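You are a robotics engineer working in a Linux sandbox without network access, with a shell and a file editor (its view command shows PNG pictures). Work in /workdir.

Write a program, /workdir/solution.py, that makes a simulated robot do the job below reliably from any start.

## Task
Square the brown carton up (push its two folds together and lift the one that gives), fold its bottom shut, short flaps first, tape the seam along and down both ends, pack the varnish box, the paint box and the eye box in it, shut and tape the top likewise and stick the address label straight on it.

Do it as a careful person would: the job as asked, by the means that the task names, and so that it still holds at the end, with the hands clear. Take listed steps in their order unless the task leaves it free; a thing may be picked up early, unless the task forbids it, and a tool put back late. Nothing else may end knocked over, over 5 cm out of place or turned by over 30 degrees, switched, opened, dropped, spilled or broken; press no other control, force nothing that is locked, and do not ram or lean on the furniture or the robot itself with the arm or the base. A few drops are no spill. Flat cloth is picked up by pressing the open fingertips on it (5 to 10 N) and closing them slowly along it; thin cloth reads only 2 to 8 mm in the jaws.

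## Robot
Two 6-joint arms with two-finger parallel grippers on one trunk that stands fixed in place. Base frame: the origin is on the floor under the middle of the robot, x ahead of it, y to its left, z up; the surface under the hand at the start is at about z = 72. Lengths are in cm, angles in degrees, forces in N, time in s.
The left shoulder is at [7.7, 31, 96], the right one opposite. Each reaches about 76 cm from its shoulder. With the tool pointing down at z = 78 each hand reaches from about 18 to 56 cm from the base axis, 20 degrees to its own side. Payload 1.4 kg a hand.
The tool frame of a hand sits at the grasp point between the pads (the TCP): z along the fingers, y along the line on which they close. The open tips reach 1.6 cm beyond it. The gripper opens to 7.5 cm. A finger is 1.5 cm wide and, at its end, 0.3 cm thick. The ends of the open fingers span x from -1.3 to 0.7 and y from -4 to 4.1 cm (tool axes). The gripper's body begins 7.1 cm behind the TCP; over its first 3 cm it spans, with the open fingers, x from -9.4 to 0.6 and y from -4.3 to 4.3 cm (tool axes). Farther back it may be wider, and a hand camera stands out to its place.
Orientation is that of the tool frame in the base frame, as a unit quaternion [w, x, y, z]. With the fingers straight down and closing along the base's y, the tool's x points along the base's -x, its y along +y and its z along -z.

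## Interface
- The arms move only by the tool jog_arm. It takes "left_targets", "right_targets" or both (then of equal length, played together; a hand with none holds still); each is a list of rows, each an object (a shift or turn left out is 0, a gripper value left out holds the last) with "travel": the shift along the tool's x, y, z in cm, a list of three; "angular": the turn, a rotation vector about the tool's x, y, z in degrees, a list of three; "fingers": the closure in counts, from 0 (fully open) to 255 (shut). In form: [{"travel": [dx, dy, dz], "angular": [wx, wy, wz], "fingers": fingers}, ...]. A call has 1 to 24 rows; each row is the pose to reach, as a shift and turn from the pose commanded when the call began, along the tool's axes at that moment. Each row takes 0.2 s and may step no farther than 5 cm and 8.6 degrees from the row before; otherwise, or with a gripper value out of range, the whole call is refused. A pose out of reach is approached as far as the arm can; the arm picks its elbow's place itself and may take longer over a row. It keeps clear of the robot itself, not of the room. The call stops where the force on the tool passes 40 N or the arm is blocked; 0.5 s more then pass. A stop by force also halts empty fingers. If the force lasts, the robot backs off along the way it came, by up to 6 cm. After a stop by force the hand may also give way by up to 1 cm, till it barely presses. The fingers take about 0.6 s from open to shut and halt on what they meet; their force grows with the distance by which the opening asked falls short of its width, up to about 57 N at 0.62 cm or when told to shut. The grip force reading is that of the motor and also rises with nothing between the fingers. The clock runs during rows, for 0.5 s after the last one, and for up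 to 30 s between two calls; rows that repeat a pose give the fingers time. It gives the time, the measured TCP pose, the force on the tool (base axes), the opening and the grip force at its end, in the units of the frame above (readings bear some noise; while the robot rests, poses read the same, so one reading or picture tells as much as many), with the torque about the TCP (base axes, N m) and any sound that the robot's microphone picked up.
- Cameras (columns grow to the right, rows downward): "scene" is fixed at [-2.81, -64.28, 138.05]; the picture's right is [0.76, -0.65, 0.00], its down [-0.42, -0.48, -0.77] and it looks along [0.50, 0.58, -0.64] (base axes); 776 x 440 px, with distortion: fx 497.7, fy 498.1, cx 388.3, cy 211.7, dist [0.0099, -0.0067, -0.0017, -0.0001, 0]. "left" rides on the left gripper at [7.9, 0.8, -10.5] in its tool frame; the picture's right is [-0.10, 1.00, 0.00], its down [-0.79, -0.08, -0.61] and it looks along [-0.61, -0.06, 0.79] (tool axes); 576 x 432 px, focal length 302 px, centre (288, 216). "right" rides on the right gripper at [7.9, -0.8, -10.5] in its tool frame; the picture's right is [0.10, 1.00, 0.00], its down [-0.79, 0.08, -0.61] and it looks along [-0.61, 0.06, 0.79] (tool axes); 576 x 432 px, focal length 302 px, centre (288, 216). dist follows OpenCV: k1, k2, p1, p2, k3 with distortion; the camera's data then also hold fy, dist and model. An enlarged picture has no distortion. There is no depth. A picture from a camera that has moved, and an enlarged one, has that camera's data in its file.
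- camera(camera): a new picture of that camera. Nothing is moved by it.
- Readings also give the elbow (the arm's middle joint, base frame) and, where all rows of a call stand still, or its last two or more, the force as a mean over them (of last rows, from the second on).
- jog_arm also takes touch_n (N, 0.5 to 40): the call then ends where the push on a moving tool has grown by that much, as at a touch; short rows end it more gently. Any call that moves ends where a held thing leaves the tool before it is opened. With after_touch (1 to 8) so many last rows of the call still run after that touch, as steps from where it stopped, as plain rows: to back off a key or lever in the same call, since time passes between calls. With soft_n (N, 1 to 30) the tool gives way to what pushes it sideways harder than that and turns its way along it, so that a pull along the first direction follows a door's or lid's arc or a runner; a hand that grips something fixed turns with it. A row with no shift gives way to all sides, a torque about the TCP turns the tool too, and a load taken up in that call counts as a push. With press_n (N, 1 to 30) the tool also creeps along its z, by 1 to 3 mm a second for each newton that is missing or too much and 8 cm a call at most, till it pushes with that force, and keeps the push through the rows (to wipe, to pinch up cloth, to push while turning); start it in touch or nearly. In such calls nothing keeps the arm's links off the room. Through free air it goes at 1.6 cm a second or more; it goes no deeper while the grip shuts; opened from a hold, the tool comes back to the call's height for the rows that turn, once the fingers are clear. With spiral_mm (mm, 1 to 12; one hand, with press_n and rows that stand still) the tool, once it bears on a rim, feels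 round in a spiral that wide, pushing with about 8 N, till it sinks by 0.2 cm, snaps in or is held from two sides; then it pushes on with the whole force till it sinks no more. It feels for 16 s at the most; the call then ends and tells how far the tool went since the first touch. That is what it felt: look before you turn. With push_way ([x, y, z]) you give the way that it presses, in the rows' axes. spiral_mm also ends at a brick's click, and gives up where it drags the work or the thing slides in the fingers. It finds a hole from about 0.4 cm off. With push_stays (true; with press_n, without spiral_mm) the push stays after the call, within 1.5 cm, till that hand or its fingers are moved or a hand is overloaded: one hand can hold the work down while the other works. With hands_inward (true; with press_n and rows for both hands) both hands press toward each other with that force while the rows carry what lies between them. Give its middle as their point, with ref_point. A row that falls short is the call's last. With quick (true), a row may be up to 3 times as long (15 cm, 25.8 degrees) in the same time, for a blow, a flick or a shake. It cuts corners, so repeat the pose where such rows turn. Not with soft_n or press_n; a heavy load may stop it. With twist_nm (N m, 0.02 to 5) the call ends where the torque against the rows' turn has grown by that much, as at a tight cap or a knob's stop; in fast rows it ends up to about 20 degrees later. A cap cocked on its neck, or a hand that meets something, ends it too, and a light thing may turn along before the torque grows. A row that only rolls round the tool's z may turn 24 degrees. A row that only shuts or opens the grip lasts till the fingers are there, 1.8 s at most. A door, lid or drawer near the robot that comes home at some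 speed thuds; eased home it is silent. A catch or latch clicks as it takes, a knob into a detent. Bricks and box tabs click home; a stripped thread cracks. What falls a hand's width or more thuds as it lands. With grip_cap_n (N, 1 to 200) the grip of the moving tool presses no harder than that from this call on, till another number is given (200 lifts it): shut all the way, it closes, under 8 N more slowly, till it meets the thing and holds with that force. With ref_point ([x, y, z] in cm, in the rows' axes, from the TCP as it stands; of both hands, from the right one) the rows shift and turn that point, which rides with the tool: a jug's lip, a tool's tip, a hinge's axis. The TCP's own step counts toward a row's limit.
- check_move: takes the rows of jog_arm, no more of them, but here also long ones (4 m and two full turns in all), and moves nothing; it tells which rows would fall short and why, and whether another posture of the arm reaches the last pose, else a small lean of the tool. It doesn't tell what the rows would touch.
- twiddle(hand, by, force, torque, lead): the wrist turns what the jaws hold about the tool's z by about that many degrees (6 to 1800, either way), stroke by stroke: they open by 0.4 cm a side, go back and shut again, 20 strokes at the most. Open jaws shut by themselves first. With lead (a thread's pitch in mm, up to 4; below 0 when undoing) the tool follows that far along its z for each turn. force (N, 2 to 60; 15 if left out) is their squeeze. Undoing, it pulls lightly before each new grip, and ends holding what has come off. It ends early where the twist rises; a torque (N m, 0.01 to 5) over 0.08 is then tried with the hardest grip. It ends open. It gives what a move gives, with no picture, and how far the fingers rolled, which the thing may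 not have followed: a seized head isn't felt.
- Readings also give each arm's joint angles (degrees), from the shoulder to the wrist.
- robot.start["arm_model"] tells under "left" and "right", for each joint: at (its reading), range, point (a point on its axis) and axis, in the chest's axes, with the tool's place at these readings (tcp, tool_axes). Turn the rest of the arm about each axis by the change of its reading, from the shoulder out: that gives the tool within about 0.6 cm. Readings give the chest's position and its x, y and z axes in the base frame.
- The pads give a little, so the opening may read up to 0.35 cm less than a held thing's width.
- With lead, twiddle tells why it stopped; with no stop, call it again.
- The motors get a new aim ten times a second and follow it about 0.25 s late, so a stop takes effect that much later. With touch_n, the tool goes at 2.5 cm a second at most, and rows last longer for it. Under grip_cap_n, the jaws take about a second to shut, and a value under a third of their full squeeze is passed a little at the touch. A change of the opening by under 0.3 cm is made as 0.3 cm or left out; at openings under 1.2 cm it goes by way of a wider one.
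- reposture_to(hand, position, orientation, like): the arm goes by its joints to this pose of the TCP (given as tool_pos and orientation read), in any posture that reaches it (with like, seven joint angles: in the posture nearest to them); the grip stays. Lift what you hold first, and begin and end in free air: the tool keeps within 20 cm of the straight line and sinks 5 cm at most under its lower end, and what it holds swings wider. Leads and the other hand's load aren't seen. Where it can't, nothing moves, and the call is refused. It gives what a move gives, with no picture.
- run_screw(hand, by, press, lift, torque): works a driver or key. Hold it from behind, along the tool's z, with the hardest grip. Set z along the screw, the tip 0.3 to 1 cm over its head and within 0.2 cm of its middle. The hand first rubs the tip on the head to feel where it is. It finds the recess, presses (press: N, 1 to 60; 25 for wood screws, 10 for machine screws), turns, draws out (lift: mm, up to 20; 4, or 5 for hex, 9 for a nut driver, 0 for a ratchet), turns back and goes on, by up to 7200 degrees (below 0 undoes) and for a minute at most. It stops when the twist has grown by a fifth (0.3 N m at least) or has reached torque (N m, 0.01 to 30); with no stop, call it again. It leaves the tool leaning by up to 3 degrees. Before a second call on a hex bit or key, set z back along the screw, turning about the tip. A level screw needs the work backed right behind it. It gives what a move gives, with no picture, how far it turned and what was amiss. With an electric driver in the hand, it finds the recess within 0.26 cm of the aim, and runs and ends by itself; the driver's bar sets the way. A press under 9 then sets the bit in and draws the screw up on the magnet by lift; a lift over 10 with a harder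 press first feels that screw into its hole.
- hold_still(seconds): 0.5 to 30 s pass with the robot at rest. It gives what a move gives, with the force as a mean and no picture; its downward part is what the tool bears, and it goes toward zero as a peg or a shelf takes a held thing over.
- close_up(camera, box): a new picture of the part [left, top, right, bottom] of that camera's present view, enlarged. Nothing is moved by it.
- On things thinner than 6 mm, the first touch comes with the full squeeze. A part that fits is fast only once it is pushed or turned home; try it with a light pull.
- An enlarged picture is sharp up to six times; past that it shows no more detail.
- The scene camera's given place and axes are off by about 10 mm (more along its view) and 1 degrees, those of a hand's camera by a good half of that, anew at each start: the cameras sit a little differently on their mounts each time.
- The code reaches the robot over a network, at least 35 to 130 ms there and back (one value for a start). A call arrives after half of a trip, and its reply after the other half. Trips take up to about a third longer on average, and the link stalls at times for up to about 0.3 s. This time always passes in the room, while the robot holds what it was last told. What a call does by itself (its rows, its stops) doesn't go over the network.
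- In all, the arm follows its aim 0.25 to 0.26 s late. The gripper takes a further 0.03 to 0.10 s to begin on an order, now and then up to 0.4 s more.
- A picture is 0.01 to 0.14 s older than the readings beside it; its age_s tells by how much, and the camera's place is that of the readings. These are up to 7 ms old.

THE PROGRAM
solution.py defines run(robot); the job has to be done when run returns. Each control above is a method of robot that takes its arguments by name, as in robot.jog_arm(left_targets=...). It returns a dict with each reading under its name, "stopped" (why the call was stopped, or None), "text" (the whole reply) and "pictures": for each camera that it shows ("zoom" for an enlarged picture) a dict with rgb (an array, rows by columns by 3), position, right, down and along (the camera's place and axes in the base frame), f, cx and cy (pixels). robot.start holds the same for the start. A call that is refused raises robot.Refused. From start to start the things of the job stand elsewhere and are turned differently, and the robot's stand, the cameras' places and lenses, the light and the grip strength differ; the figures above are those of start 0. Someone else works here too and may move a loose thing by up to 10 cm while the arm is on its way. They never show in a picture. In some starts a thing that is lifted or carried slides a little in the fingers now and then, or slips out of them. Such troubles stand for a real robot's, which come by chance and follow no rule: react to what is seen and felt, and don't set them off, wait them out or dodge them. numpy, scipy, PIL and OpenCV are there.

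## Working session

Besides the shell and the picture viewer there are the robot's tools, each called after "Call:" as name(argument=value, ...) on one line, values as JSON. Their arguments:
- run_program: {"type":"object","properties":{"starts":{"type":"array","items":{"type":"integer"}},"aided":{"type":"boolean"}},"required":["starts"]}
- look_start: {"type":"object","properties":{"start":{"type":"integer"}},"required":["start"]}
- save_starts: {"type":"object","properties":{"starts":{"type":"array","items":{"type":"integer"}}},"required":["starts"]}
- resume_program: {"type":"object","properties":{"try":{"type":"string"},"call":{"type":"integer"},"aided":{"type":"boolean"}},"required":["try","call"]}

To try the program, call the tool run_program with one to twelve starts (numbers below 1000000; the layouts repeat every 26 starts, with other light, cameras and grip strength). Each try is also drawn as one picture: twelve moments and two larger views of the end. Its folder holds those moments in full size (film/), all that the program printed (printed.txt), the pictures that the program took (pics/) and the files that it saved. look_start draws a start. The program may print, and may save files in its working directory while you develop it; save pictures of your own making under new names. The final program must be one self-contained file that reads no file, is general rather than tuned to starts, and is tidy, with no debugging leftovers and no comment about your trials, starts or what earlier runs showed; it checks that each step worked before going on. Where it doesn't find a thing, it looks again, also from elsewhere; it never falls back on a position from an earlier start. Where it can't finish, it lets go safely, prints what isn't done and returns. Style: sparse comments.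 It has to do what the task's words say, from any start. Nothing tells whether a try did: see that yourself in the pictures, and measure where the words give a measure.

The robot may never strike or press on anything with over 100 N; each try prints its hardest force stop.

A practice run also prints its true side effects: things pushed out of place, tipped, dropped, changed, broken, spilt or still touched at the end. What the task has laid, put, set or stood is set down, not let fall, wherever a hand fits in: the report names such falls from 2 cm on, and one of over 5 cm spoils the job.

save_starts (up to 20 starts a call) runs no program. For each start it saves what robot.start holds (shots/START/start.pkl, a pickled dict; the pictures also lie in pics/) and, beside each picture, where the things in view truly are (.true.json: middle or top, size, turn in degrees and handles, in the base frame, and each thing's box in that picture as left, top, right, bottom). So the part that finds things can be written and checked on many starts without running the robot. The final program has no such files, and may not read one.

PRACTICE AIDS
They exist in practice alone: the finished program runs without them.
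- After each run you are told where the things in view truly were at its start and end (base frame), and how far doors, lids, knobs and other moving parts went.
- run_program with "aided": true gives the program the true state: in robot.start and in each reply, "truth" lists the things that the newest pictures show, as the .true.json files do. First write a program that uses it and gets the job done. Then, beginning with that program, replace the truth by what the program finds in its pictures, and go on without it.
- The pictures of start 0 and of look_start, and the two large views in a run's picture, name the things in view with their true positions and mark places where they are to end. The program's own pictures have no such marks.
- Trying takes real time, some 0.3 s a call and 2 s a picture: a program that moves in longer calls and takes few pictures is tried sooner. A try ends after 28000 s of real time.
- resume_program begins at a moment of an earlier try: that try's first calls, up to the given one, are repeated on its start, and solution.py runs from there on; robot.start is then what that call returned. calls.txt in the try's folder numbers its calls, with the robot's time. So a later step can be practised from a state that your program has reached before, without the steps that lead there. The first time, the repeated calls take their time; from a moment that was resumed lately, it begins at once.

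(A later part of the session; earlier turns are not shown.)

View /tmp/m0.png

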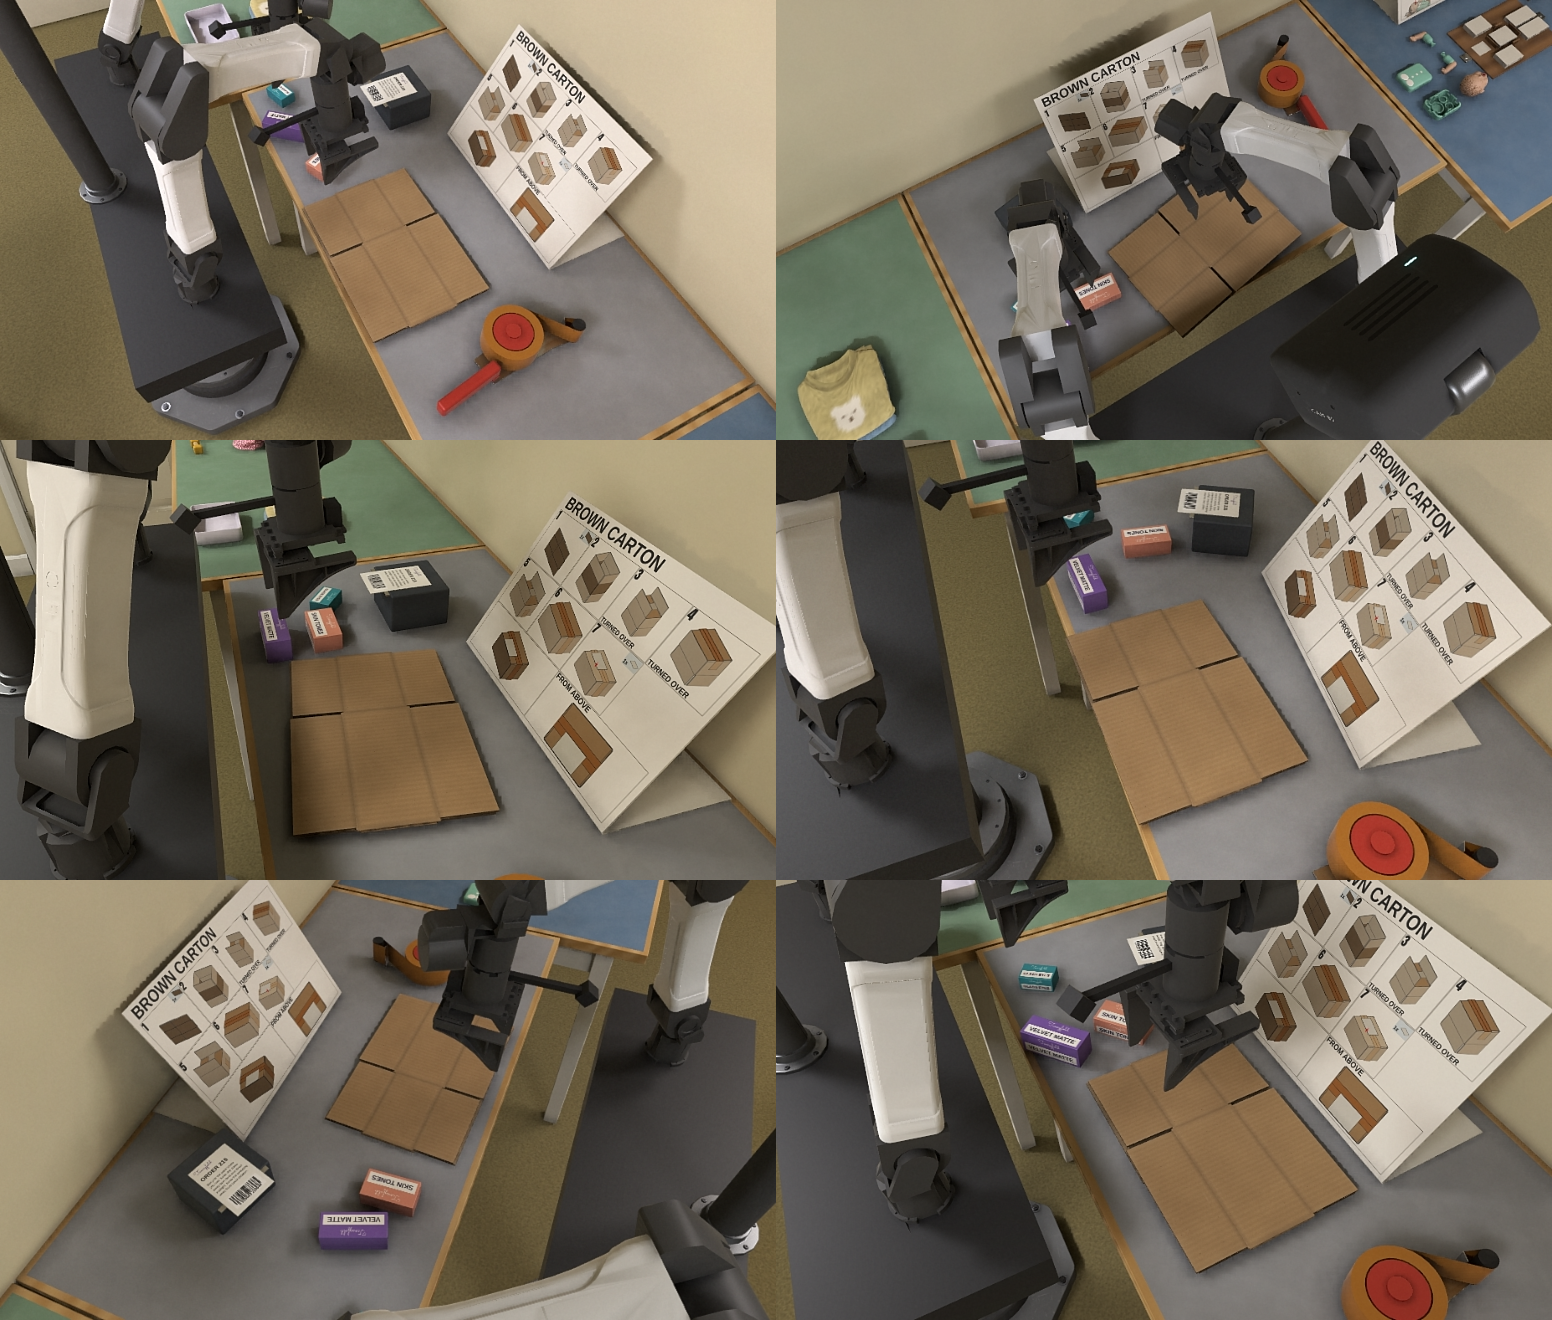

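View /tmp/m1.png

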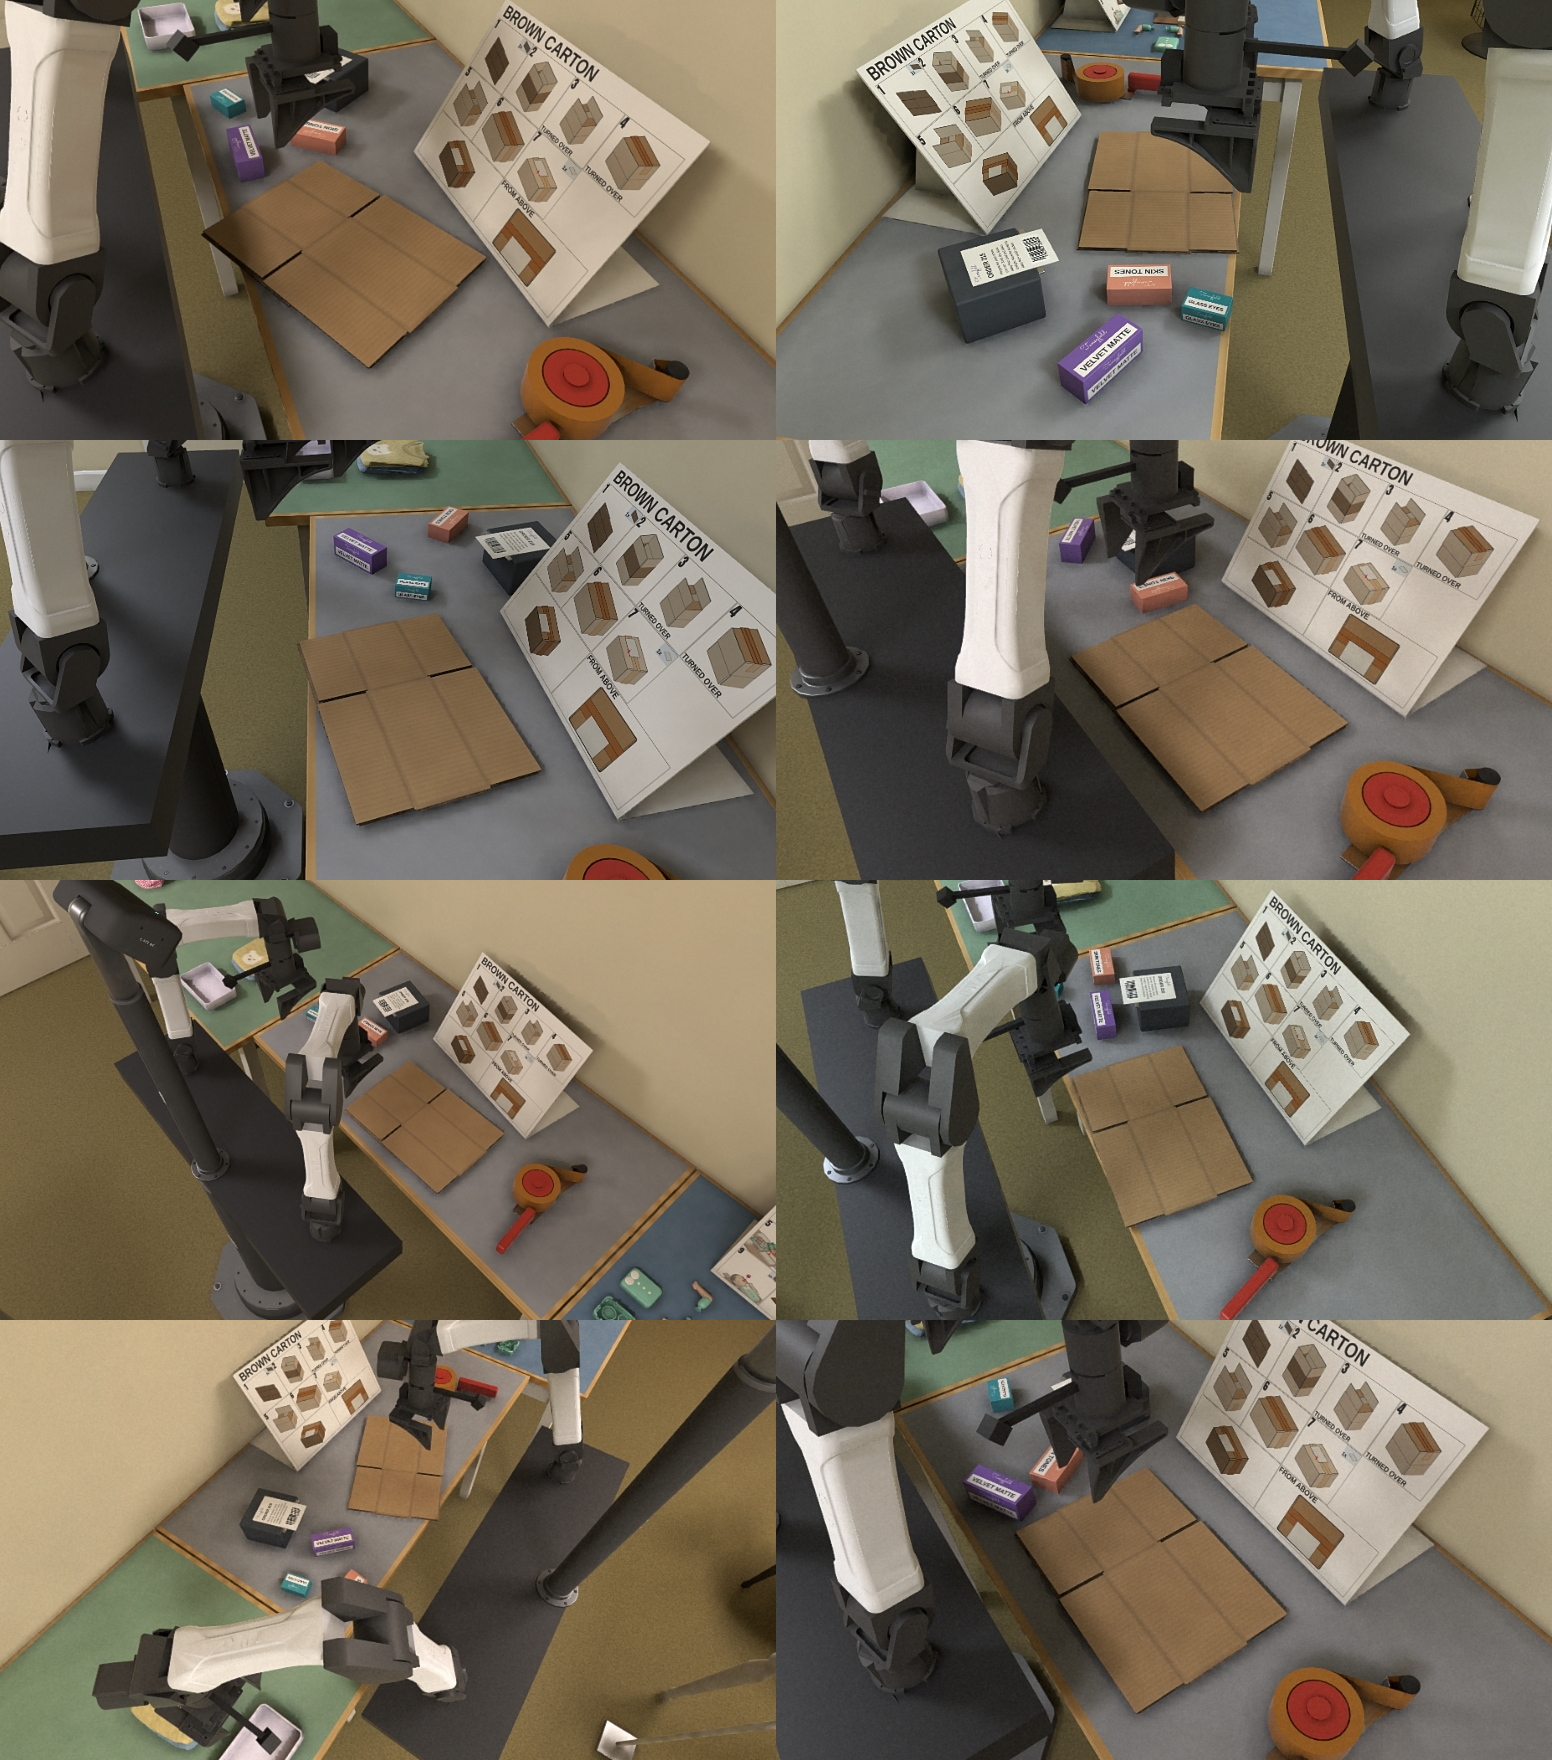

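```bash
cd /workdir; python3 - <<'E'
import json
for s in [4,21,25,8,14,12]:
    T={}
    for c in ['scene','left','right']:
        for t in json.load(open(f'shots/{s}/pics/000_{c}.true.json'))['things']: T[t['name']]=t
    print(s)
    for n,t in T.items():
        t.pop('box',None)
        if s==4 or n in('leaflet','label feeder') or 'top flap' in n: print('  ',json.dumps(t))
E
cat > solution.py <<'E'
import json
def run(robot):
    print(json.dumps(robot.start.get('truth')))
    r=robot.close_up(camera='scene',box=[400,0,776,330])
    print(r['text'])
    r=robot.close_up(camera='scene',box=[430,50,600,200])
    r=robot.close_up(camera='scene',box=[540,100,720,250])
    r=robot.close_up(camera='scene',box=[430,150,600,320])
    r=robot.close_up(camera='scene',box=[460,300,690,440])
    print(json.dumps(r.get('truth')))
    print(dir(robot))
E
```

```text
4
   {"name": "brown carton", "centre": [38.8, -14.5, 72.2], "size": [21.0, 10.1, 0.4], "yaw": -90.0, "tilt": 0, "foot_top_z": [72.0, 72.3]}
   {"name": "varnish box", "centre": [31.3, 28.8, 74.1], "size": [10.5, 4.3, 4.3], "yaw": 90.0, "tilt": 0, "foot_top_z": [72.0, 76.3]}
   {"name": "brown carton inside", "top": [34.3, -14.5, 79.8], "size": [19.8, 13.8], "yaw": -90.0}
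   {"name": "paint box", "centre": [27.0, 3.2, 73.6], "size": [9.0, 5.0, 3.2], "yaw": -145.0, "tilt": 0, "foot_top_z": [72.0, 75.2]}
   {"name": "eye box", "centre": [27.3, 19.8, 73.4], "size": [6.2, 4.0, 2.8], "yaw": -170.0, "tilt": 0, "foot_top_z": [72.0, 74.8]}
   {"name": "address label", "centre": [50.3, 12.0, 79.5], "size": [7.6, 11.4, 0.0], "yaw": -90.0, "tilt": 0, "foot_top_z": [79.4, 79.6]}
   {"name": "brown carton left wall", "centre": [38.8, -11.5, 72.8], "moves": "turns", "axis": [-1.0, 0.0, 0.0], "pivot": [38.8, -19.0, 72.9], "now": 2.0, "shut_open": [90.0, 0.0]}
   {"name": "brown carton left bottom flap", "centre": [30.3, -11.5, 72.8], "handles": [[27.3, -13.9, 72.9]], "moves": "turns", "axis": [0.0, -1.0, 0.03], "pivot": [34.1, -11.5, 72.8], "now": 0.0, "shut_open": [90.0, 0.0]}
   {"name": "brown carton front bottom flap", "centre": [29.9, -14.5, 72.2], "handles": [[26.9, -11.1, 72.2]], "moves": "turns", "axis": [0.0, 1.0, 0.0], "pivot": [33.7, -14.5, 72.2], "now": 0.0, "shut_open": [90.0, 0.0]}
   {"name": "brown carton left top flap", "centre": [47.3, -11.5, 72.8], "handles": [[50.3, -11.5, 72.8]], "moves": "turns", "axis": [0.0, 1.0, -0.03], "pivot": [43.5, -11.5, 72.8], "now": 0.0, "shut_open": [90.0, 0.0]}
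   {"name": "brown carton back wall", "centre": [38.8, -29.5, 73.1], "moves": "turns", "axis": [-1.0, 0.0, 0.0], "pivot": [38.8, -40.0, 72.9], "now": 178.0, "shut_open": [90.0, 0.0]}
   {"name": "brown carton back bottom flap", "centre": [29.9, -29.5, 73.1], "handles": [[26.9, -32.9, 73.1]], "moves": "turns", "axis": [0.0, -1.0, 0.0], "pivot": [33.7, -29.5, 73.1], "now": 0.0, "shut_open": [90.0, 0.0]}
   {"name": "brown carton front top flap", "centre": [47.7, -14.5, 72.2], "handles": [[50.7, -14.5, 72.2]], "moves": "turns", "axis": [0.0, -1.0, 0.0], "pivot": [43.9, -14.5, 72.2], "now": 0.0, "shut_open": [90.0, 0.0]}
   {"name": "brown carton back top flap", "centre": [47.7, -29.5, 73.1], "handles": [[50.6, -29.5, 73.1]], "moves": "turns", "axis": [0.0, 1.0, 0.0], "pivot": [43.9, -29.5, 73.1], "now": 0.0, "shut_open": [90.0, 0.0]}
   {"name": "label feeder", "centre": [52.9, 12.0, 75.7], "size": [12.0, 11.8, 7.5], "yaw": -90.0, "tilt": 0, "foot_top_z": [72.0, 79.5]}
   {"name": "leaflet", "centre": [69.2, -22.0, 85.3], "size": [42.0, 19.3, 26.5], "yaw": -90.0, "tilt": 0, "foot_top_z": [72.0, 98.5]}
21
   {"name": "brown carton left top flap", "centre": [47.3, -6.5, 72.8], "handles": [[50.3, -6.5, 72.8]], "moves": "turns", "axis": [0.0, 1.0, -0.03], "pivot": [43.5, -6.5, 72.8], "now": 0.0, "shut_open": [90.0, 0.0]}
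   {"name": "brown carton front top flap", "centre": [47.7, -9.5, 72.2], "handles": [[50.7, -9.5, 72.2]], "moves": "turns", "axis": [0.0, -1.0, 0.0], "pivot": [43.9, -9.5, 72.2], "now": 0.0, "shut_open": [90.0, 0.0]}
   {"name": "brown carton back top flap", "centre": [47.7, -24.5, 73.1], "handles": [[50.7, -24.5, 73.1]], "moves": "turns", "axis": [0.0, 1.0, 0.0], "pivot": [43.9, -24.5, 73.1], "now": 0.0, "shut_open": [90.0, 0.0]}
25
   {"name": "brown carton left top flap", "centre": [47.3, -16.5, 72.8], "handles": [[50.3, -16.5, 72.8]], "moves": "turns", "axis": [0.0, 1.0, -0.03], "pivot": [43.5, -16.5, 72.8], "now": 0.0, "shut_open": [90.0, 0.0]}
   {"name": "brown carton front top flap", "centre": [47.7, -19.5, 72.2], "handles": [[50.7, -19.5, 72.2]], "moves": "turns", "axis": [0.0, -1.0, 0.0], "pivot": [43.9, -19.5, 72.2], "now": 0.0, "shut_open": [90.0, 0.0]}
   {"name": "brown carton back top flap", "centre": [47.7, -34.5, 73.1], "handles": [[50.6, -34.5, 73.1]], "moves": "turns", "axis": [0.0, 1.0, 0.0], "pivot": [43.9, -34.5, 73.1], "now": 0.0, "shut_open": [90.0, 0.0]}
8
   {"name": "brown carton left top flap", "centre": [52.3, -16.5, 72.8], "handles": [[55.3, -16.5, 72.8]], "moves": "turns", "axis": [0.0, 1.0, -0.03], "pivot": [48.5, -16.5, 72.8], "now": 0.0, "shut_open": [90.0, 0.0]}
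   {"name": "brown carton front top flap", "centre": [52.7, -19.5, 72.2], "handles": [[55.7, -19.5, 72.2]], "moves": "turns", "axis": [0.0, -1.0, 0.0], "pivot": [48.9, -19.5, 72.2], "now": 0.0, "shut_open": [90.0, 0.0]}
   {"name": "brown carton back top flap", "centre": [52.7, -34.5, 73.1], "handles": [[55.6, -34.5, 73.1]], "moves": "turns", "axis": [0.0, 1.0, 0.0], "pivot": [48.9, -34.5, 73.1], "now": 0.0, "shut_open": [90.0, 0.0]}
14
   {"name": "brown carton left top flap", "centre": [48.5, 1.6, 72.8], "handles": [[51.5, 1.2, 72.8]], "moves": "turns", "axis": [0.14, 0.99, -0.03], "pivot": [44.8, 2.1, 72.8], "now": 0.0, "shut_open": [90.0, 0.0]}
   {"name": "brown carton front top flap", "centre": [48.5, -1.5, 72.2], "handles": [[51.5, -1.9, 72.2]], "moves": "turns", "axis": [-0.14, -0.99, 0.0], "pivot": [44.7, -0.9, 72.2], "now": 0.0, "shut_open": [90.0, 0.0]}
   {"name": "brown carton back top flap", "centre": [46.4, -16.3, 73.1], "handles": [[49.4, -16.7, 73.1]], "moves": "turns", "axis": [0.14, 0.99, 0.0], "pivot": [42.7, -15.8, 73.1], "now": 0.0, "shut_open": [90.0, 0.0]}
12
   {"name": "brown carton left top flap", "centre": [51.6, -18.6, 72.8], "handles": [[54.6, -18.6, 72.8]], "moves": "turns", "axis": [-0.01, 1.0, -0.03], "pivot": [47.8, -18.7, 72.8], "now": 0.0, "shut_open": [90.0, 0.0]}
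   {"name": "brown carton front top flap", "centre": [52.0, -21.6, 72.2], "handles": [[55.0, -21.6, 72.2]], "moves": "turns", "axis": [0.01, -1.0, 0.0], "pivot": [48.2, -21.7, 72.2], "now": 0.0, "shut_open": [90.0, 0.0]}
   {"name": "brown carton back top flap", "centre": [52.2, -36.6, 73.1], "handles": [[55.2, -36.6, 73.1]], "moves": "turns", "axis": [-0.01, 1.0, 0.0], "pivot": [48.4, -36.7, 73.1], "now": 0.0, "shut_open": [90.0, 0.0]}
```

Call:
run_program(starts=[25], aided=true)

```text
start 25: the program ran to its end; ended at 0 s after 5 calls; force stops 0; side effects: none; picture: runs/003_start25/film.png
truly, at the start (base frame, cm): brown carton middle [38.8, -19.5, 72.2], turned -90.0 degrees; varnish box middle [27.7, -1.8, 74.1], turned -62.0 degrees; brown carton inside top [34.3, -19.5, 79.8], turned -90.0 degrees; paint box middle [38.4, -1.2, 73.6], turned -148.0 degrees; eye box middle [38.5, 21.2, 73.4], turned 71.0 degrees; address label middle [50.3, 7.0, 79.5], turned -90.0 degrees; brown carton left bottom flap middle [30.3, -16.5, 72.8], turned to 0.0 degrees (shut 90.0, open 0.0); brown carton front bottom flap middle [29.9, -19.5, 72.2], turned to 0.0 degrees (shut 90.0, open 0.0); brown carton left wall middle [38.8, -16.5, 72.8], turned to 2.0 degrees (shut 90.0, open 0.0); brown carton back bottom flap middle [29.9, -34.5, 73.1], turned to 0.0 degrees (shut 90.0, open 0.0); brown carton back wall middle [38.8, -34.5, 73.1], turned to 178.0 degrees (shut 90.0, open 0.0); brown carton left top flap middle [47.3, -16.5, 72.8], turned to 0.0 degrees (shut 90.0, open 0.0); brown carton right bottom flap middle [30.3, -37.5, 72.4], turned to -0.0 degrees (shut 90.0, open 0.0); brown carton front top flap middle [47.7, -19.5, 72.2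], turned to 0.0 degrees (shut 90.0, open 0.0); brown carton right wall middle [38.8, -37.5, 72.4], turned to 2.0 degrees (shut 90.0, open 0.0); brown carton back top flap middle [47.7, -34.5, 73.1], turned to 0.0 degrees (shut 90.0, open 0.0)
truly, at the end (base frame, cm): brown carton middle [38.8, -19.5, 72.2], turned -90.0 degrees; varnish box middle [27.7, -1.8, 74.1], turned -62.0 degrees; brown carton inside top [34.3, -19.5, 79.8], turned -90.0 degrees; paint box middle [38.4, -1.2, 73.6], turned -148.0 degrees; eye box middle [38.5, 21.2, 73.4], turned 71.0 degrees; address label middle [50.3, 7.0, 79.5], turned -90.0 degrees; brown carton left bottom flap middle [30.3, -16.5, 72.8], turned to 0.0 degrees (shut 90.0, open 0.0); brown carton front bottom flap middle [29.9, -19.5, 72.2], turned to 0.0 degrees (shut 90.0, open 0.0); brown carton left wall middle [38.8, -16.5, 72.8], turned to 2.0 degrees (shut 90.0, open 0.0); brown carton back bottom flap middle [29.9, -34.5, 73.1], turned to 0.0 degrees (shut 90.0, open 0.0); brown carton back wall middle [38.8, -34.5, 73.1], turned to 178.0 degrees (shut 90.0, open 0.0); brown carton left top flap middle [47.3, -16.5, 72.8], turned to 0.0 degrees (shut 90.0, open 0.0); brown carton right bottom flap middle [30.3, -37.5, 72.4], turned to -0.0 degrees (shut 90.0, open 0.0); brown carton front top flap middle [47.7, -19.5, 72.2], turned to 0.0 degrees (shut 90.0, open 0.0); brown carton right wall middle [38.8, -37.5, 72.4], turned to 2.0 degrees (shut 90.0, open 0.0); brown carton back top flap middle [47.7, -34.5, 73.1], turned to 0.0 degrees (shut 90.0, open 0.0)
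truly, parts that move: brown carton left bottom flap turns from 90 (shut) to 0 (open) degrees: 0 at the start, 0 to 0 on the way, 0 at the end; brown carton front bottom flap turns from 90 (shut) to 0 (open) degrees: 0 at the start, 0 to 0 on the way, 0 at the end; brown carton left wall turns from 90 (shut) to 0 (open) degrees: 2 at the start, 2 to 2 on the way, 2 at the end; brown carton back bottom flap turns from 90 (shut) to 0 (open) degrees: 0 at the start, 0 to 0 on the way, 0 at the end; brown carton back wall turns from 90 (shut) to 0 (open) degrees: 178 at the start, 178 to 178 on the way, 178 at the end; brown carton left top flap turns from 90 (shut) to 0 (open) degrees: 0 at the start, 0 to 0 on the way, 0 at the end; brown carton right bottom flap turns from 90 (shut) to 0 (open) degrees: -0 at the start, -0 to -0 on the way, -0 at the end; brown carton front top flap turns from 90 (shut) to 0 (open) degrees: 0 at the start, 0 to 0 on the way, 0 at the end
6.5, 72.8], "handles": [[27.3, -18.9, 72.9]], "moves": "turns", "axis": [0.0, -1.0, 0.03], "pivot": [34.1, -16.5, 72.8], "now": 0.0, "shut_open": [90.0, 0.0]}, {"name": "brown carton front bottom flap", "centre": [29.9, -19.5, 72.2], "handles": [[26.9, -16.1, 72.2]], "moves": "turns", "axis": [0.0, 1.0, 0.0], "pivot": [33.7, -19.5, 72.2], "now": 0.0, "shut_open": [90.0, 0.0]}, {"name": "brown carton left wall", "centre": [38.8, -16.5, 72.8], "moves": "turns", "axis": [-1.0, 0.0, 0.0], "pivot": [38.8, -24.0, 72.9], "now": 2.0, "shut_open": [90.0, 0.0]}, {"name": "brown carton back bottom flap", "centre": [29.9, -34.5, 73.1], "handles": [[26.9, -37.9, 73.1]], "moves": "turns", "axis": [0.0, -1.0, 0.0], "pivot": [33.7, -34.5, 73.1], "now": 0.0, "shut_open": [90.0, 0.0]}, {"name": "brown carton back wall", "centre":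 [38.8, -34.5, 73.1], "moves": "turns", "axis": [-1.0, 0.0, 0.0], "pivot": [38.8, -45.0, 72.9], "now": 178.0, "shut_open": [90.0, 0.0]}, {"name": "brown carton left top flap", "centre": [47.3, -16.5, 72.8], "handles": [[50.3, -16.5, 72.8]], "moves": "turns", "axis": [0.0, 1.0, -0.03], "pivot": [43.5, -16.5, 72.8], "now": 0.0, "shut_open": [90.0, 0.0]}, {"name": "brown carton right bottom flap", "centre": [30.3, -37.5, 72.4], "handles": [[27.3, -35.1, 72.4]], "moves": "turns", "axis": [0.0, 1.0, -0.03], "pivot": [34.1, -37.5, 72.4], "now": -0.0, "shut_open": [90.0, 0.0]}, {"name": "brown carton front top flap", "centre": [47.7, -19.5, 72.2], "handles": [[50.7, -19.5, 72.2]], "moves": "turns", "axis": [0.0, -1.0, 0.0], "pivot": [43.9, -19.5, 72.2], "now": 0.0, "shut_open": [90.0, 0.0]}, {"name": "brown carton right wall", "centre": [38.8, -37.5, 72.4], "moves": "turns", "axis": [-1.0, 0.0, 0.0], "pivot": [38.8, -30.0, 72.3], "now": 2.0, "shut_open": [90.0, 0.0]}, {"name": "brown carton back top flap", "centre": [47.7, -34.5, 73.1], "handles": [[50.6, -34.5, 73.1]], "moves": "turns", "axis": [0.0, 1.0, 0.0], "pivot": [43.9, -34.5, 73.1], "now": 0.0, "shut_open": [90.0, 0.0]}]
['Refused', '__class__', '__copy__', '__deepcopy__', '__delattr__', '__dict__', '__dir__', '__doc__', '__eq__', '__firstlineno__', '__format__', '__ge__', '__getattr__', '__getattribute__', '__getstate__', '__gt__', '__hash__', '__init__', '__init_subclass__', '__le__', '__lt__', '__module__', '__ne__', '__new__', '__reduce__', '__reduce_ex__', '__repr__', '__setattr__', '__sizeof__', '__static_attributes__', '__str__', '__subclasshook__', '__weakref__', '_answer', '_n', 'start']
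```

```bash
cd /workdir; ls -R runs | head -40; cat runs/003_start25/calls.txt; python3 -c "
from PIL import Image
import glob
for f in sorted(glob.glob('runs/003_start25/pics/*.png')): print(f,Image.open(f).size)"
```

```text
runs:
003_start25

runs/003_start25:
calls.txt
film
film.png
pics
printed.txt
solution.py

runs/003_start25/film:
00_0s.png
01_0s.png
02_0s.png
03_0s.png
04_0s.png
05_0s.png
06_0s.png
07_0s.png
08_0s.png
09_0s.png
10_0s.png
11_0s.png

runs/003_start25/pics:
000_left.json
000_left.png
000_right.json
000_right.png
000_scene.json
000_scene.png
001_zoom.json
001_zoom.png
002_zoom.json
002_zoom.png
003_zoom.json
003_zoom.png
004_zoom.json
004_zoom.png
1 0.1 s close_up
2 0.1 s close_up
3 0.1 s close_up
4 0.2 s close_up
5 0.3 s close_up
runs/003_start25/pics/000_left.png (576, 432)
runs/003_start25/pics/000_right.png (576, 432)
runs/003_start25/pics/000_scene.png (776, 440)
runs/003_start25/pics/001_zoom.png (776, 443)
runs/003_start25/pics/002_zoom.png (776, 443)
runs/003_start25/pics/003_zoom.png (776, 443)
runs/003_start25/pics/004_zoom.png (776, 443)
runs/003_start25/pics/005_zoom.png (776, 443)
```

```bash
cd /workdir; mkdir -p tools; cat > tools/mont.py <<'E'
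import sys
from PIL import Image, ImageDraw
# usage: mont.py out cols scale files...
out,cols,sc=sys.argv[1],int(sys.argv[2]),float(sys.argv[3]); fs=sys.argv[4:]
ims=[Image.open(f).convert('RGB') for f in fs]
ims=[i.resize((int(i.width*sc),int(i.height*sc)),Image.LANCZOS) for i in ims]
w=max(i.width for i in ims);h=max(i.height for i in ims)
W=Image.new('RGB',(w*cols,h*((len(ims)+cols-1)//cols)))
for k,i in enumerate(ims):
    d=ImageDraw.Draw(i); d.rectangle([0,0,110,12],fill=(0,0,0)); d.text((2,0),fs[k].split('/')[-1][:-4],fill=(255,255,0))
    W.paste(i,((k%cols)*w,(k//cols)*h))
W.save(out)
E
python3 tools/mont.py /tmp/m.png 2 1 runs/003_start25/pics/00[2-5]_zoom.png
```

```text
(no output)
```

View /tmp/m.png

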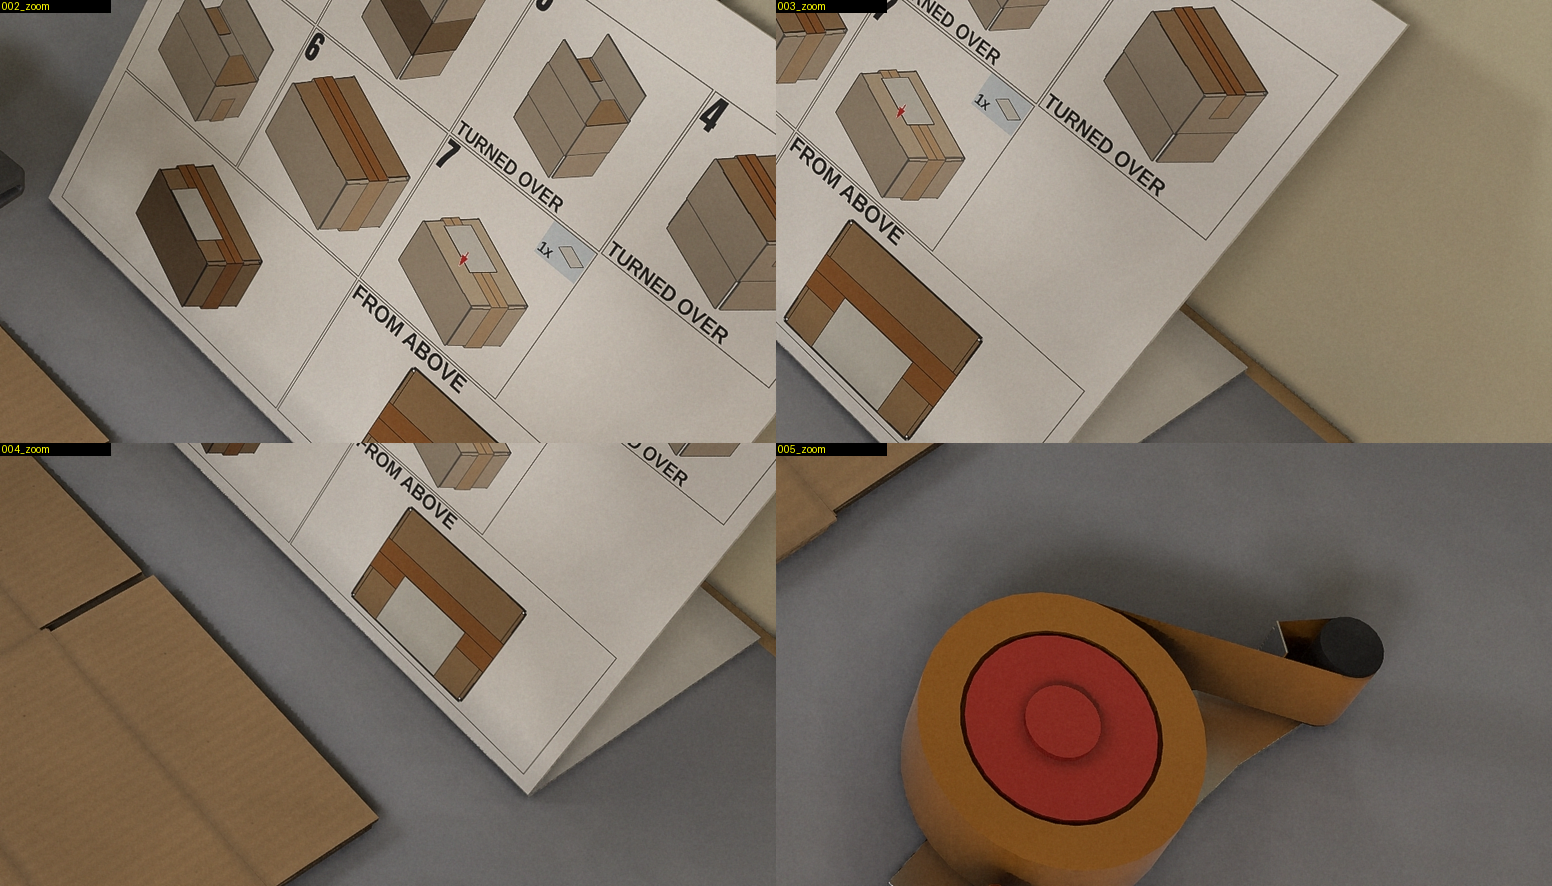

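View /workdir/runs/003_start25/film.png

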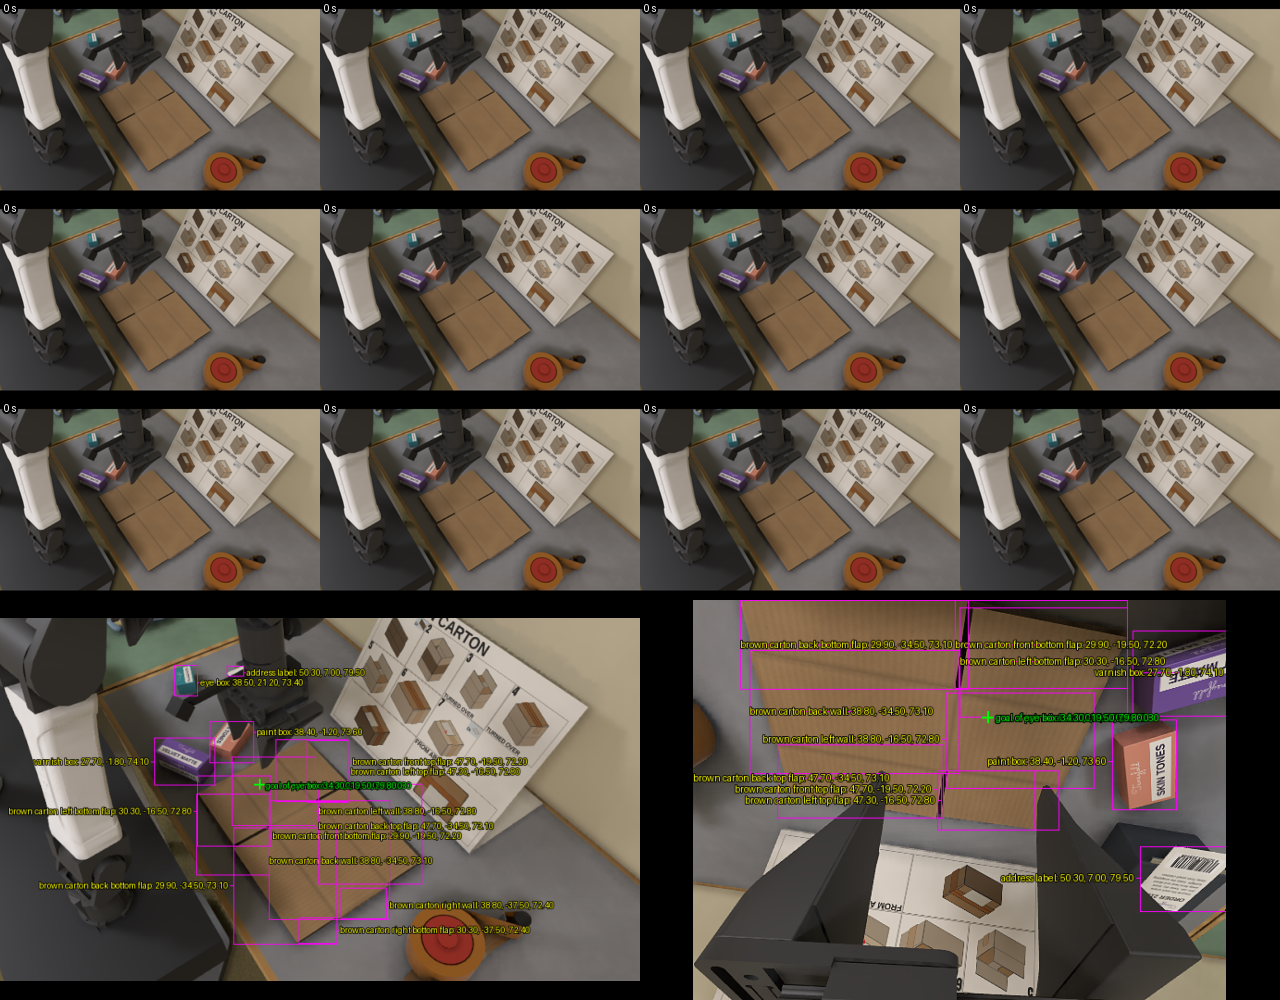

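```bash
cd /workdir; python3 - <<'E'
import json
L=open('runs/003_start25/printed.txt').read().splitlines()
for l in L:
    if l.startswith('[{'):
        print([t['name'] for t in json.loads(l)])
    else: print(l[:300])
E
python3 - <<'E'
import pickle,numpy as np
from scipy.spatial.transform import Rotation as R
np.set_printoptions(precision=2,suppress=True)
for s in [0,1,7]:
  d=pickle.load(open(f'/workdir/shots/{s}/start.pkl','rb'))
  print(d['chest position'],d['chest axes'])
  for h in ['left','right']:
    m=d['arm_model'][h]
    idx=[0,1,3,4,5,6]
    P=np.array(m['point'])[idx];A=np.array(m['axis'])[idx];A/=np.linalg.norm(A,axis=1)[:,None];at=np.array(m['at'])[idx]
    tcp=np.array(m['tcp']);T=np.array(m['tool_axes']).T
    # move to q=(0,0,90,0,90,0)
    q0=np.array([0,0,90,0,90,0.])
    for j in range(6):
        r=R.from_rotvec(A[j]*np.radians(q0[j]-at[j])).as_matrix()
        for k in range(j+1,6):
            P[k]=P[j]+r@(P[k]-P[j]);A[k]=r@A[k]
        tcp=P[j]+r@(tcp-P[j]);T=r@T
    print(s,h);print(np.hstack([P,A]));print(tcp);print(T.T)
E
```

```text
['brown carton', 'varnish box', 'brown carton inside', 'paint box', 'eye box', 'address label', 'brown carton left bottom flap', 'brown carton front bottom flap', 'brown carton left wall', 'brown carton back bottom flap', 'brown carton back wall', 'brown carton left top flap', 'brown carton right bottom flap', 'brown carton front top flap', 'brown carton right wall', 'brown carton back top flap']
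1.34 times; it has an f, cx and cy of its own
['brown carton', 'varnish box', 'brown carton inside', 'paint box', 'eye box', 'address label', 'brown carton left bottom flap', 'brown carton front bottom flap', 'brown carton left wall', 'brown carton back bottom flap', 'brown carton back wall', 'brown carton left top flap', 'brown carton right bottom flap', 'brown carton front top flap', 'brown carton right wall', 'brown carton back top flap']
['Refused', '__class__', '__copy__', '__deepcopy__', '__delattr__', '__dict__', '__dir__', '__doc__', '__eq__', '__firstlineno__', '__format__', '__ge__', '__getattr__', '__getattribute__', '__getstate__', '__gt__', '__hash__', '__init__', '__init_subclass__', '__le__', '__lt__', '__module__', '__ne
[-0.0, 0.01, 96.0] [[1.0, -0.0004, 0.0], [0.0004, 1.0, 0.0], [0.0, 0.0, 1.0]]
0 left
[[ 6.   30.   -4.09  0.    0.   -1.  ]
 [ 8.   30.    0.    0.    1.    0.  ]
 [ 8.   30.   26.4   0.    1.    0.  ]
 [32.5  30.   32.4   0.    1.    0.  ]
 [39.9  30.   36.34  0.   -0.    1.  ]
 [43.43 29.99 32.4  -1.    0.    0.  ]]
[56.52 30.   27.99]
[[-0. -0. -1.]
 [ 0.  1. -0.]
 [ 1. -0. -0.]]
0 right
[[  6.   -30.    -4.09   0.     0.     1.  ]
 [  8.   -30.     0.    -0.     1.     0.  ]
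 [  8.   -30.    26.4   -0.     1.    -0.  ]
 [ 32.5  -29.99  32.4   -0.     1.     0.  ]
 [ 39.9  -30.    36.36   0.     0.    -1.  ]
 [ 43.43 -30.    32.4    1.    -0.    -0.  ]]
[ 56.53 -30.    28.  ]
[[-0. -0. -1.]
 [-0.  1. -0.]
 [ 1. -0. -0.]]
[0.01, 0.01, 96.0] [[1.0, -0.0004, 0.0], [0.0004, 1.0, 0.0], [0.0, 0.0, 1.0]]
1 left
[[ 6.   30.   -4.09  0.    0.   -1.  ]
 [ 8.01 30.   -0.    0.    1.    0.  ]
 [ 8.   30.   26.4   0.    1.    0.  ]
 [32.5  30.   32.4   0.    1.    0.  ]
 [39.9  30.01 36.35  0.   -0.    1.  ]
 [43.43 30.   32.39 -1.   -0.    0.  ]]
[56.53 30.   27.99]
[[-0.  0. -1.]
 [-0.  1.  0.]
 [ 1.  0. -0.]]
1 right
[[  6.   -30.    -4.09   0.     0.     1.  ]
 [  8.   -30.     0.     0.     1.     0.  ]
 [  8.   -29.99  26.4    0.     1.     0.  ]
 [ 32.5  -30.    32.4    0.     1.     0.  ]
 [ 39.9  -30.    36.35   0.    -0.    -1.  ]
 [ 43.43 -30.    32.4    1.     0.     0.  ]]
[ 56.53 -30.    27.99]
[[ 0. -0. -1.]
 [-0.  1. -0.]
 [ 1.  0.  0.]]
[0.0, 0.0, 95.99] [[1.0, -0.0004, 0.0], [0.0004, 1.0, 0.0], [0.0, 0.0, 1.0]]
7 left
[[ 6.   30.   -4.09  0.    0.   -1.  ]
 [ 8.   30.    0.    0.    1.    0.  ]
 [ 8.   30.   26.39  0.    1.    0.  ]
 [32.5  30.   32.4   0.    1.    0.  ]
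 [39.9  29.99 36.34 -0.    0.    1.  ]
 [43.42 30.   32.4  -1.    0.   -0.  ]]
[56.53 30.   28.  ]
[[ 0. -0. -1.]
 [ 0.  1. -0.]
 [ 1. -0.  0.]]
7 right
[[  6.   -30.    -4.09   0.     0.     1.  ]
 [  8.   -30.     0.     0.     1.     0.  ]
 [  8.   -30.    26.4    0.     1.     0.  ]
 [ 32.5  -30.    32.39   0.     1.     0.  ]
 [ 39.9  -30.    36.34  -0.     0.    -1.  ]
 [ 43.43 -30.    32.39   1.     0.    -0.  ]]
[ 56.53 -30.01  27.98]
[[-0. -0. -1.]
 [-0.  1.  0.]
 [ 1.  0. -0.]]
```

```bash
cd /workdir; mkdir -p exp; cat > kin.py <<'E'
import numpy as np
from scipy.spatial.transform import Rotation as Rot

SIDE = {'left': 1.0, 'right': -1.0}
LOW = np.array([-148, -88, 2, -88, 2, -118.0])
HIGH = np.array([173, 118, 175, 88, 178, 118.0])


def vec(*a):
    return np.array(a, float)


def unit(v):
    v = np.asarray(v, float)
    return v / np.linalg.norm(v)


def rot(axis, deg):
    return Rot.from_rotvec(unit(axis) * np.radians(deg)).as_matrix()


X, Y, Z = np.eye(3)
HAND0 = np.array([[0, 0, 1.0], [0, 1, 0], [-1, 0, 0]])


def pose(p, R=np.eye(3)):
    T = np.eye(4)
    T[:3, :3], T[:3, 3] = R, p
    return T


def axes(z, x):
    z = unit(z)
    x = unit(x - np.dot(x, z) * z)
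    return np.column_stack([x, np.cross(z, x), z])


def forward(hand, q, links=False):
    s = SIDE[hand]
    R1 = rot(Z, -s * q[0])
    p2 = vec(6, 30 * s, 96) + R1 @ vec(2, 0, 0)
    p3 = p2 + R1 @ rot(Y, q[1]) @ vec(0, 0, 26.4)
    p4 = p3 + R1 @ rot(Y, q[1] + q[2] - 90) @ vec(24.5, 0, 6)
    R4 = R1 @ rot(Y, q[1] + q[2] + q[3] - 90)
    p5 = p4 + R4 @ vec(7.4, 0, 0)
    R = R4 @ rot(Z, s * (q[4] - 90)) @ rot(X, -s * q[5]) @ HAND0
    T = pose(p5 + R @ vec(4.4, 0, 16.63), R)
    return (T, [p2, p3, p4, p5]) if links else T


def inverse(hand, T):
    """Joint angles and their least distance from a limit (negative: out of reach)."""
    s = SIDE[hand]
    w = T[:3, 3] - T[:3, :3] @ vec(4.4, 0, 16.63) - vec(6, 30 * s, 96)
    yaw = np.degrees(np.arctan2(w[1], w[0]))
    M = rot(Z, -yaw) @ T[:3, :3] @ HAND0.T
    pitch, side, roll = Rot.from_matrix(M).as_euler('YZX', degrees=True)
    a = np.radians(pitch)
    r, h = np.hypot(w[0], w[1]) - 2 - 7.4 * np.cos(a), w[2] + 7.4 * np.sin(a)
    d, fore = np.hypot(r, h), np.hypot(24.5, 6)
    c = (d * d - 26.4 ** 2 - fore ** 2) / (2 * 26.4 * fore)
    bend = np.arccos(np.clip(c, -1, 1))
    q2 = np.degrees(np.arctan2(r, h) - np.arctan2(fore * np.sin(bend), 26.4 + fore * np.cos(bend)))
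    q3 = np.degrees(bend + np.arctan2(6, 24.5))
    q = vec(-s * yaw, q2, q3, pitch - q2 - q3 + 90, 90 + s * side, -s * roll)
    room = min((q - LOW).min(), (HIGH - q).min(), (26.4 + fore - 0.3 - d) * 8)
    return q, room
E
python3 - <<'E'
import pickle,sys
sys.path.insert(0,'/workdir')
from kin import *
np.set_printoptions(precision=2,suppress=True)
for s in [0,1,7]:
  d=pickle.load(open(f'/workdir/shots/{s}/start.pkl','rb'))
  for h in ['left','right']:
    q=np.array(d[h+'_joint angles'])[[0,1,3,4,5,6]]
    T=forward(h,q); print(T[:3,3],d[h+'_tool_pos'],Rot.from_matrix(T[:3,:3]).as_quat(scalar_first=True),d[h+'_orientation'],inverse(h,T)[0]-q)
rng=np.random.default_rng(0)
for i in range(4):
    q=rng.uniform([-60,0,40,-80,10,-110],[60,60,140,80,170,110])
    for h in SIDE: print(inverse(h,forward(h,q))[0]-q,end=' ')
    print()
E
```

```text
[ 27.43  44.46 100.83] [27.46, 44.45, 100.88] [ 0. -0.  1.  0.] [0.001, -0.002, 1.0, 0.003] [ 0.  0.  0. -0.  0.  0.]
[ 30.16 -14.58 100.08] [30.15, -14.61, 100.06] [ 0. -0.  1. -0.] [0.003, -0.002, 1.0, -0.003] [ 0. -0.  0.  0.  0.  0.]
[31.48 10.78 93.6 ] [31.5, 10.77, 93.62] [-0.    0.    1.   -0.01] [0.0, 0.004, 1.0, -0.005] [ 0. -0. -0.  0.  0.  0.]
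[ 39.29 -24.22  93.51] [39.29, -24.24, 93.51] [ 0. -0.  1.  0.] [0.001, 0.0, 1.0, 0.004] [ 0. -0.  0.  0.  0.  0.]
[ 27.85  44.3  100.65] [27.88, 44.27, 100.64] [ 0.   -0.    1.    0.01] [0.0, -0.002, 1.0, 0.009] [ 0.  0. -0.  0.  0.  0.]
[ 29.82 -15.03  99.22] [29.82, -15.05, 99.22] [ 0.   -0.    1.    0.01] [0.001, -0.001, 1.0, 0.005] [ 0. -0.  0.  0.  0. -0.]
[-0. -0.  0. -0.  0. -0.] [-0. -0.  0. -0.  0. -0.] 
[ 0. -0.  0. -0.  0.  0.] [ 0. -0.  0. -0.  0.  0.] 
[ 0.  0. -0.  0.  0.  0.] [ 0.  0. -0.  0. -0.  0.] 
[ 0.  0. -0. -0.  0. -0.] [ 0.  0. -0. -0.  0. -0.] 
```

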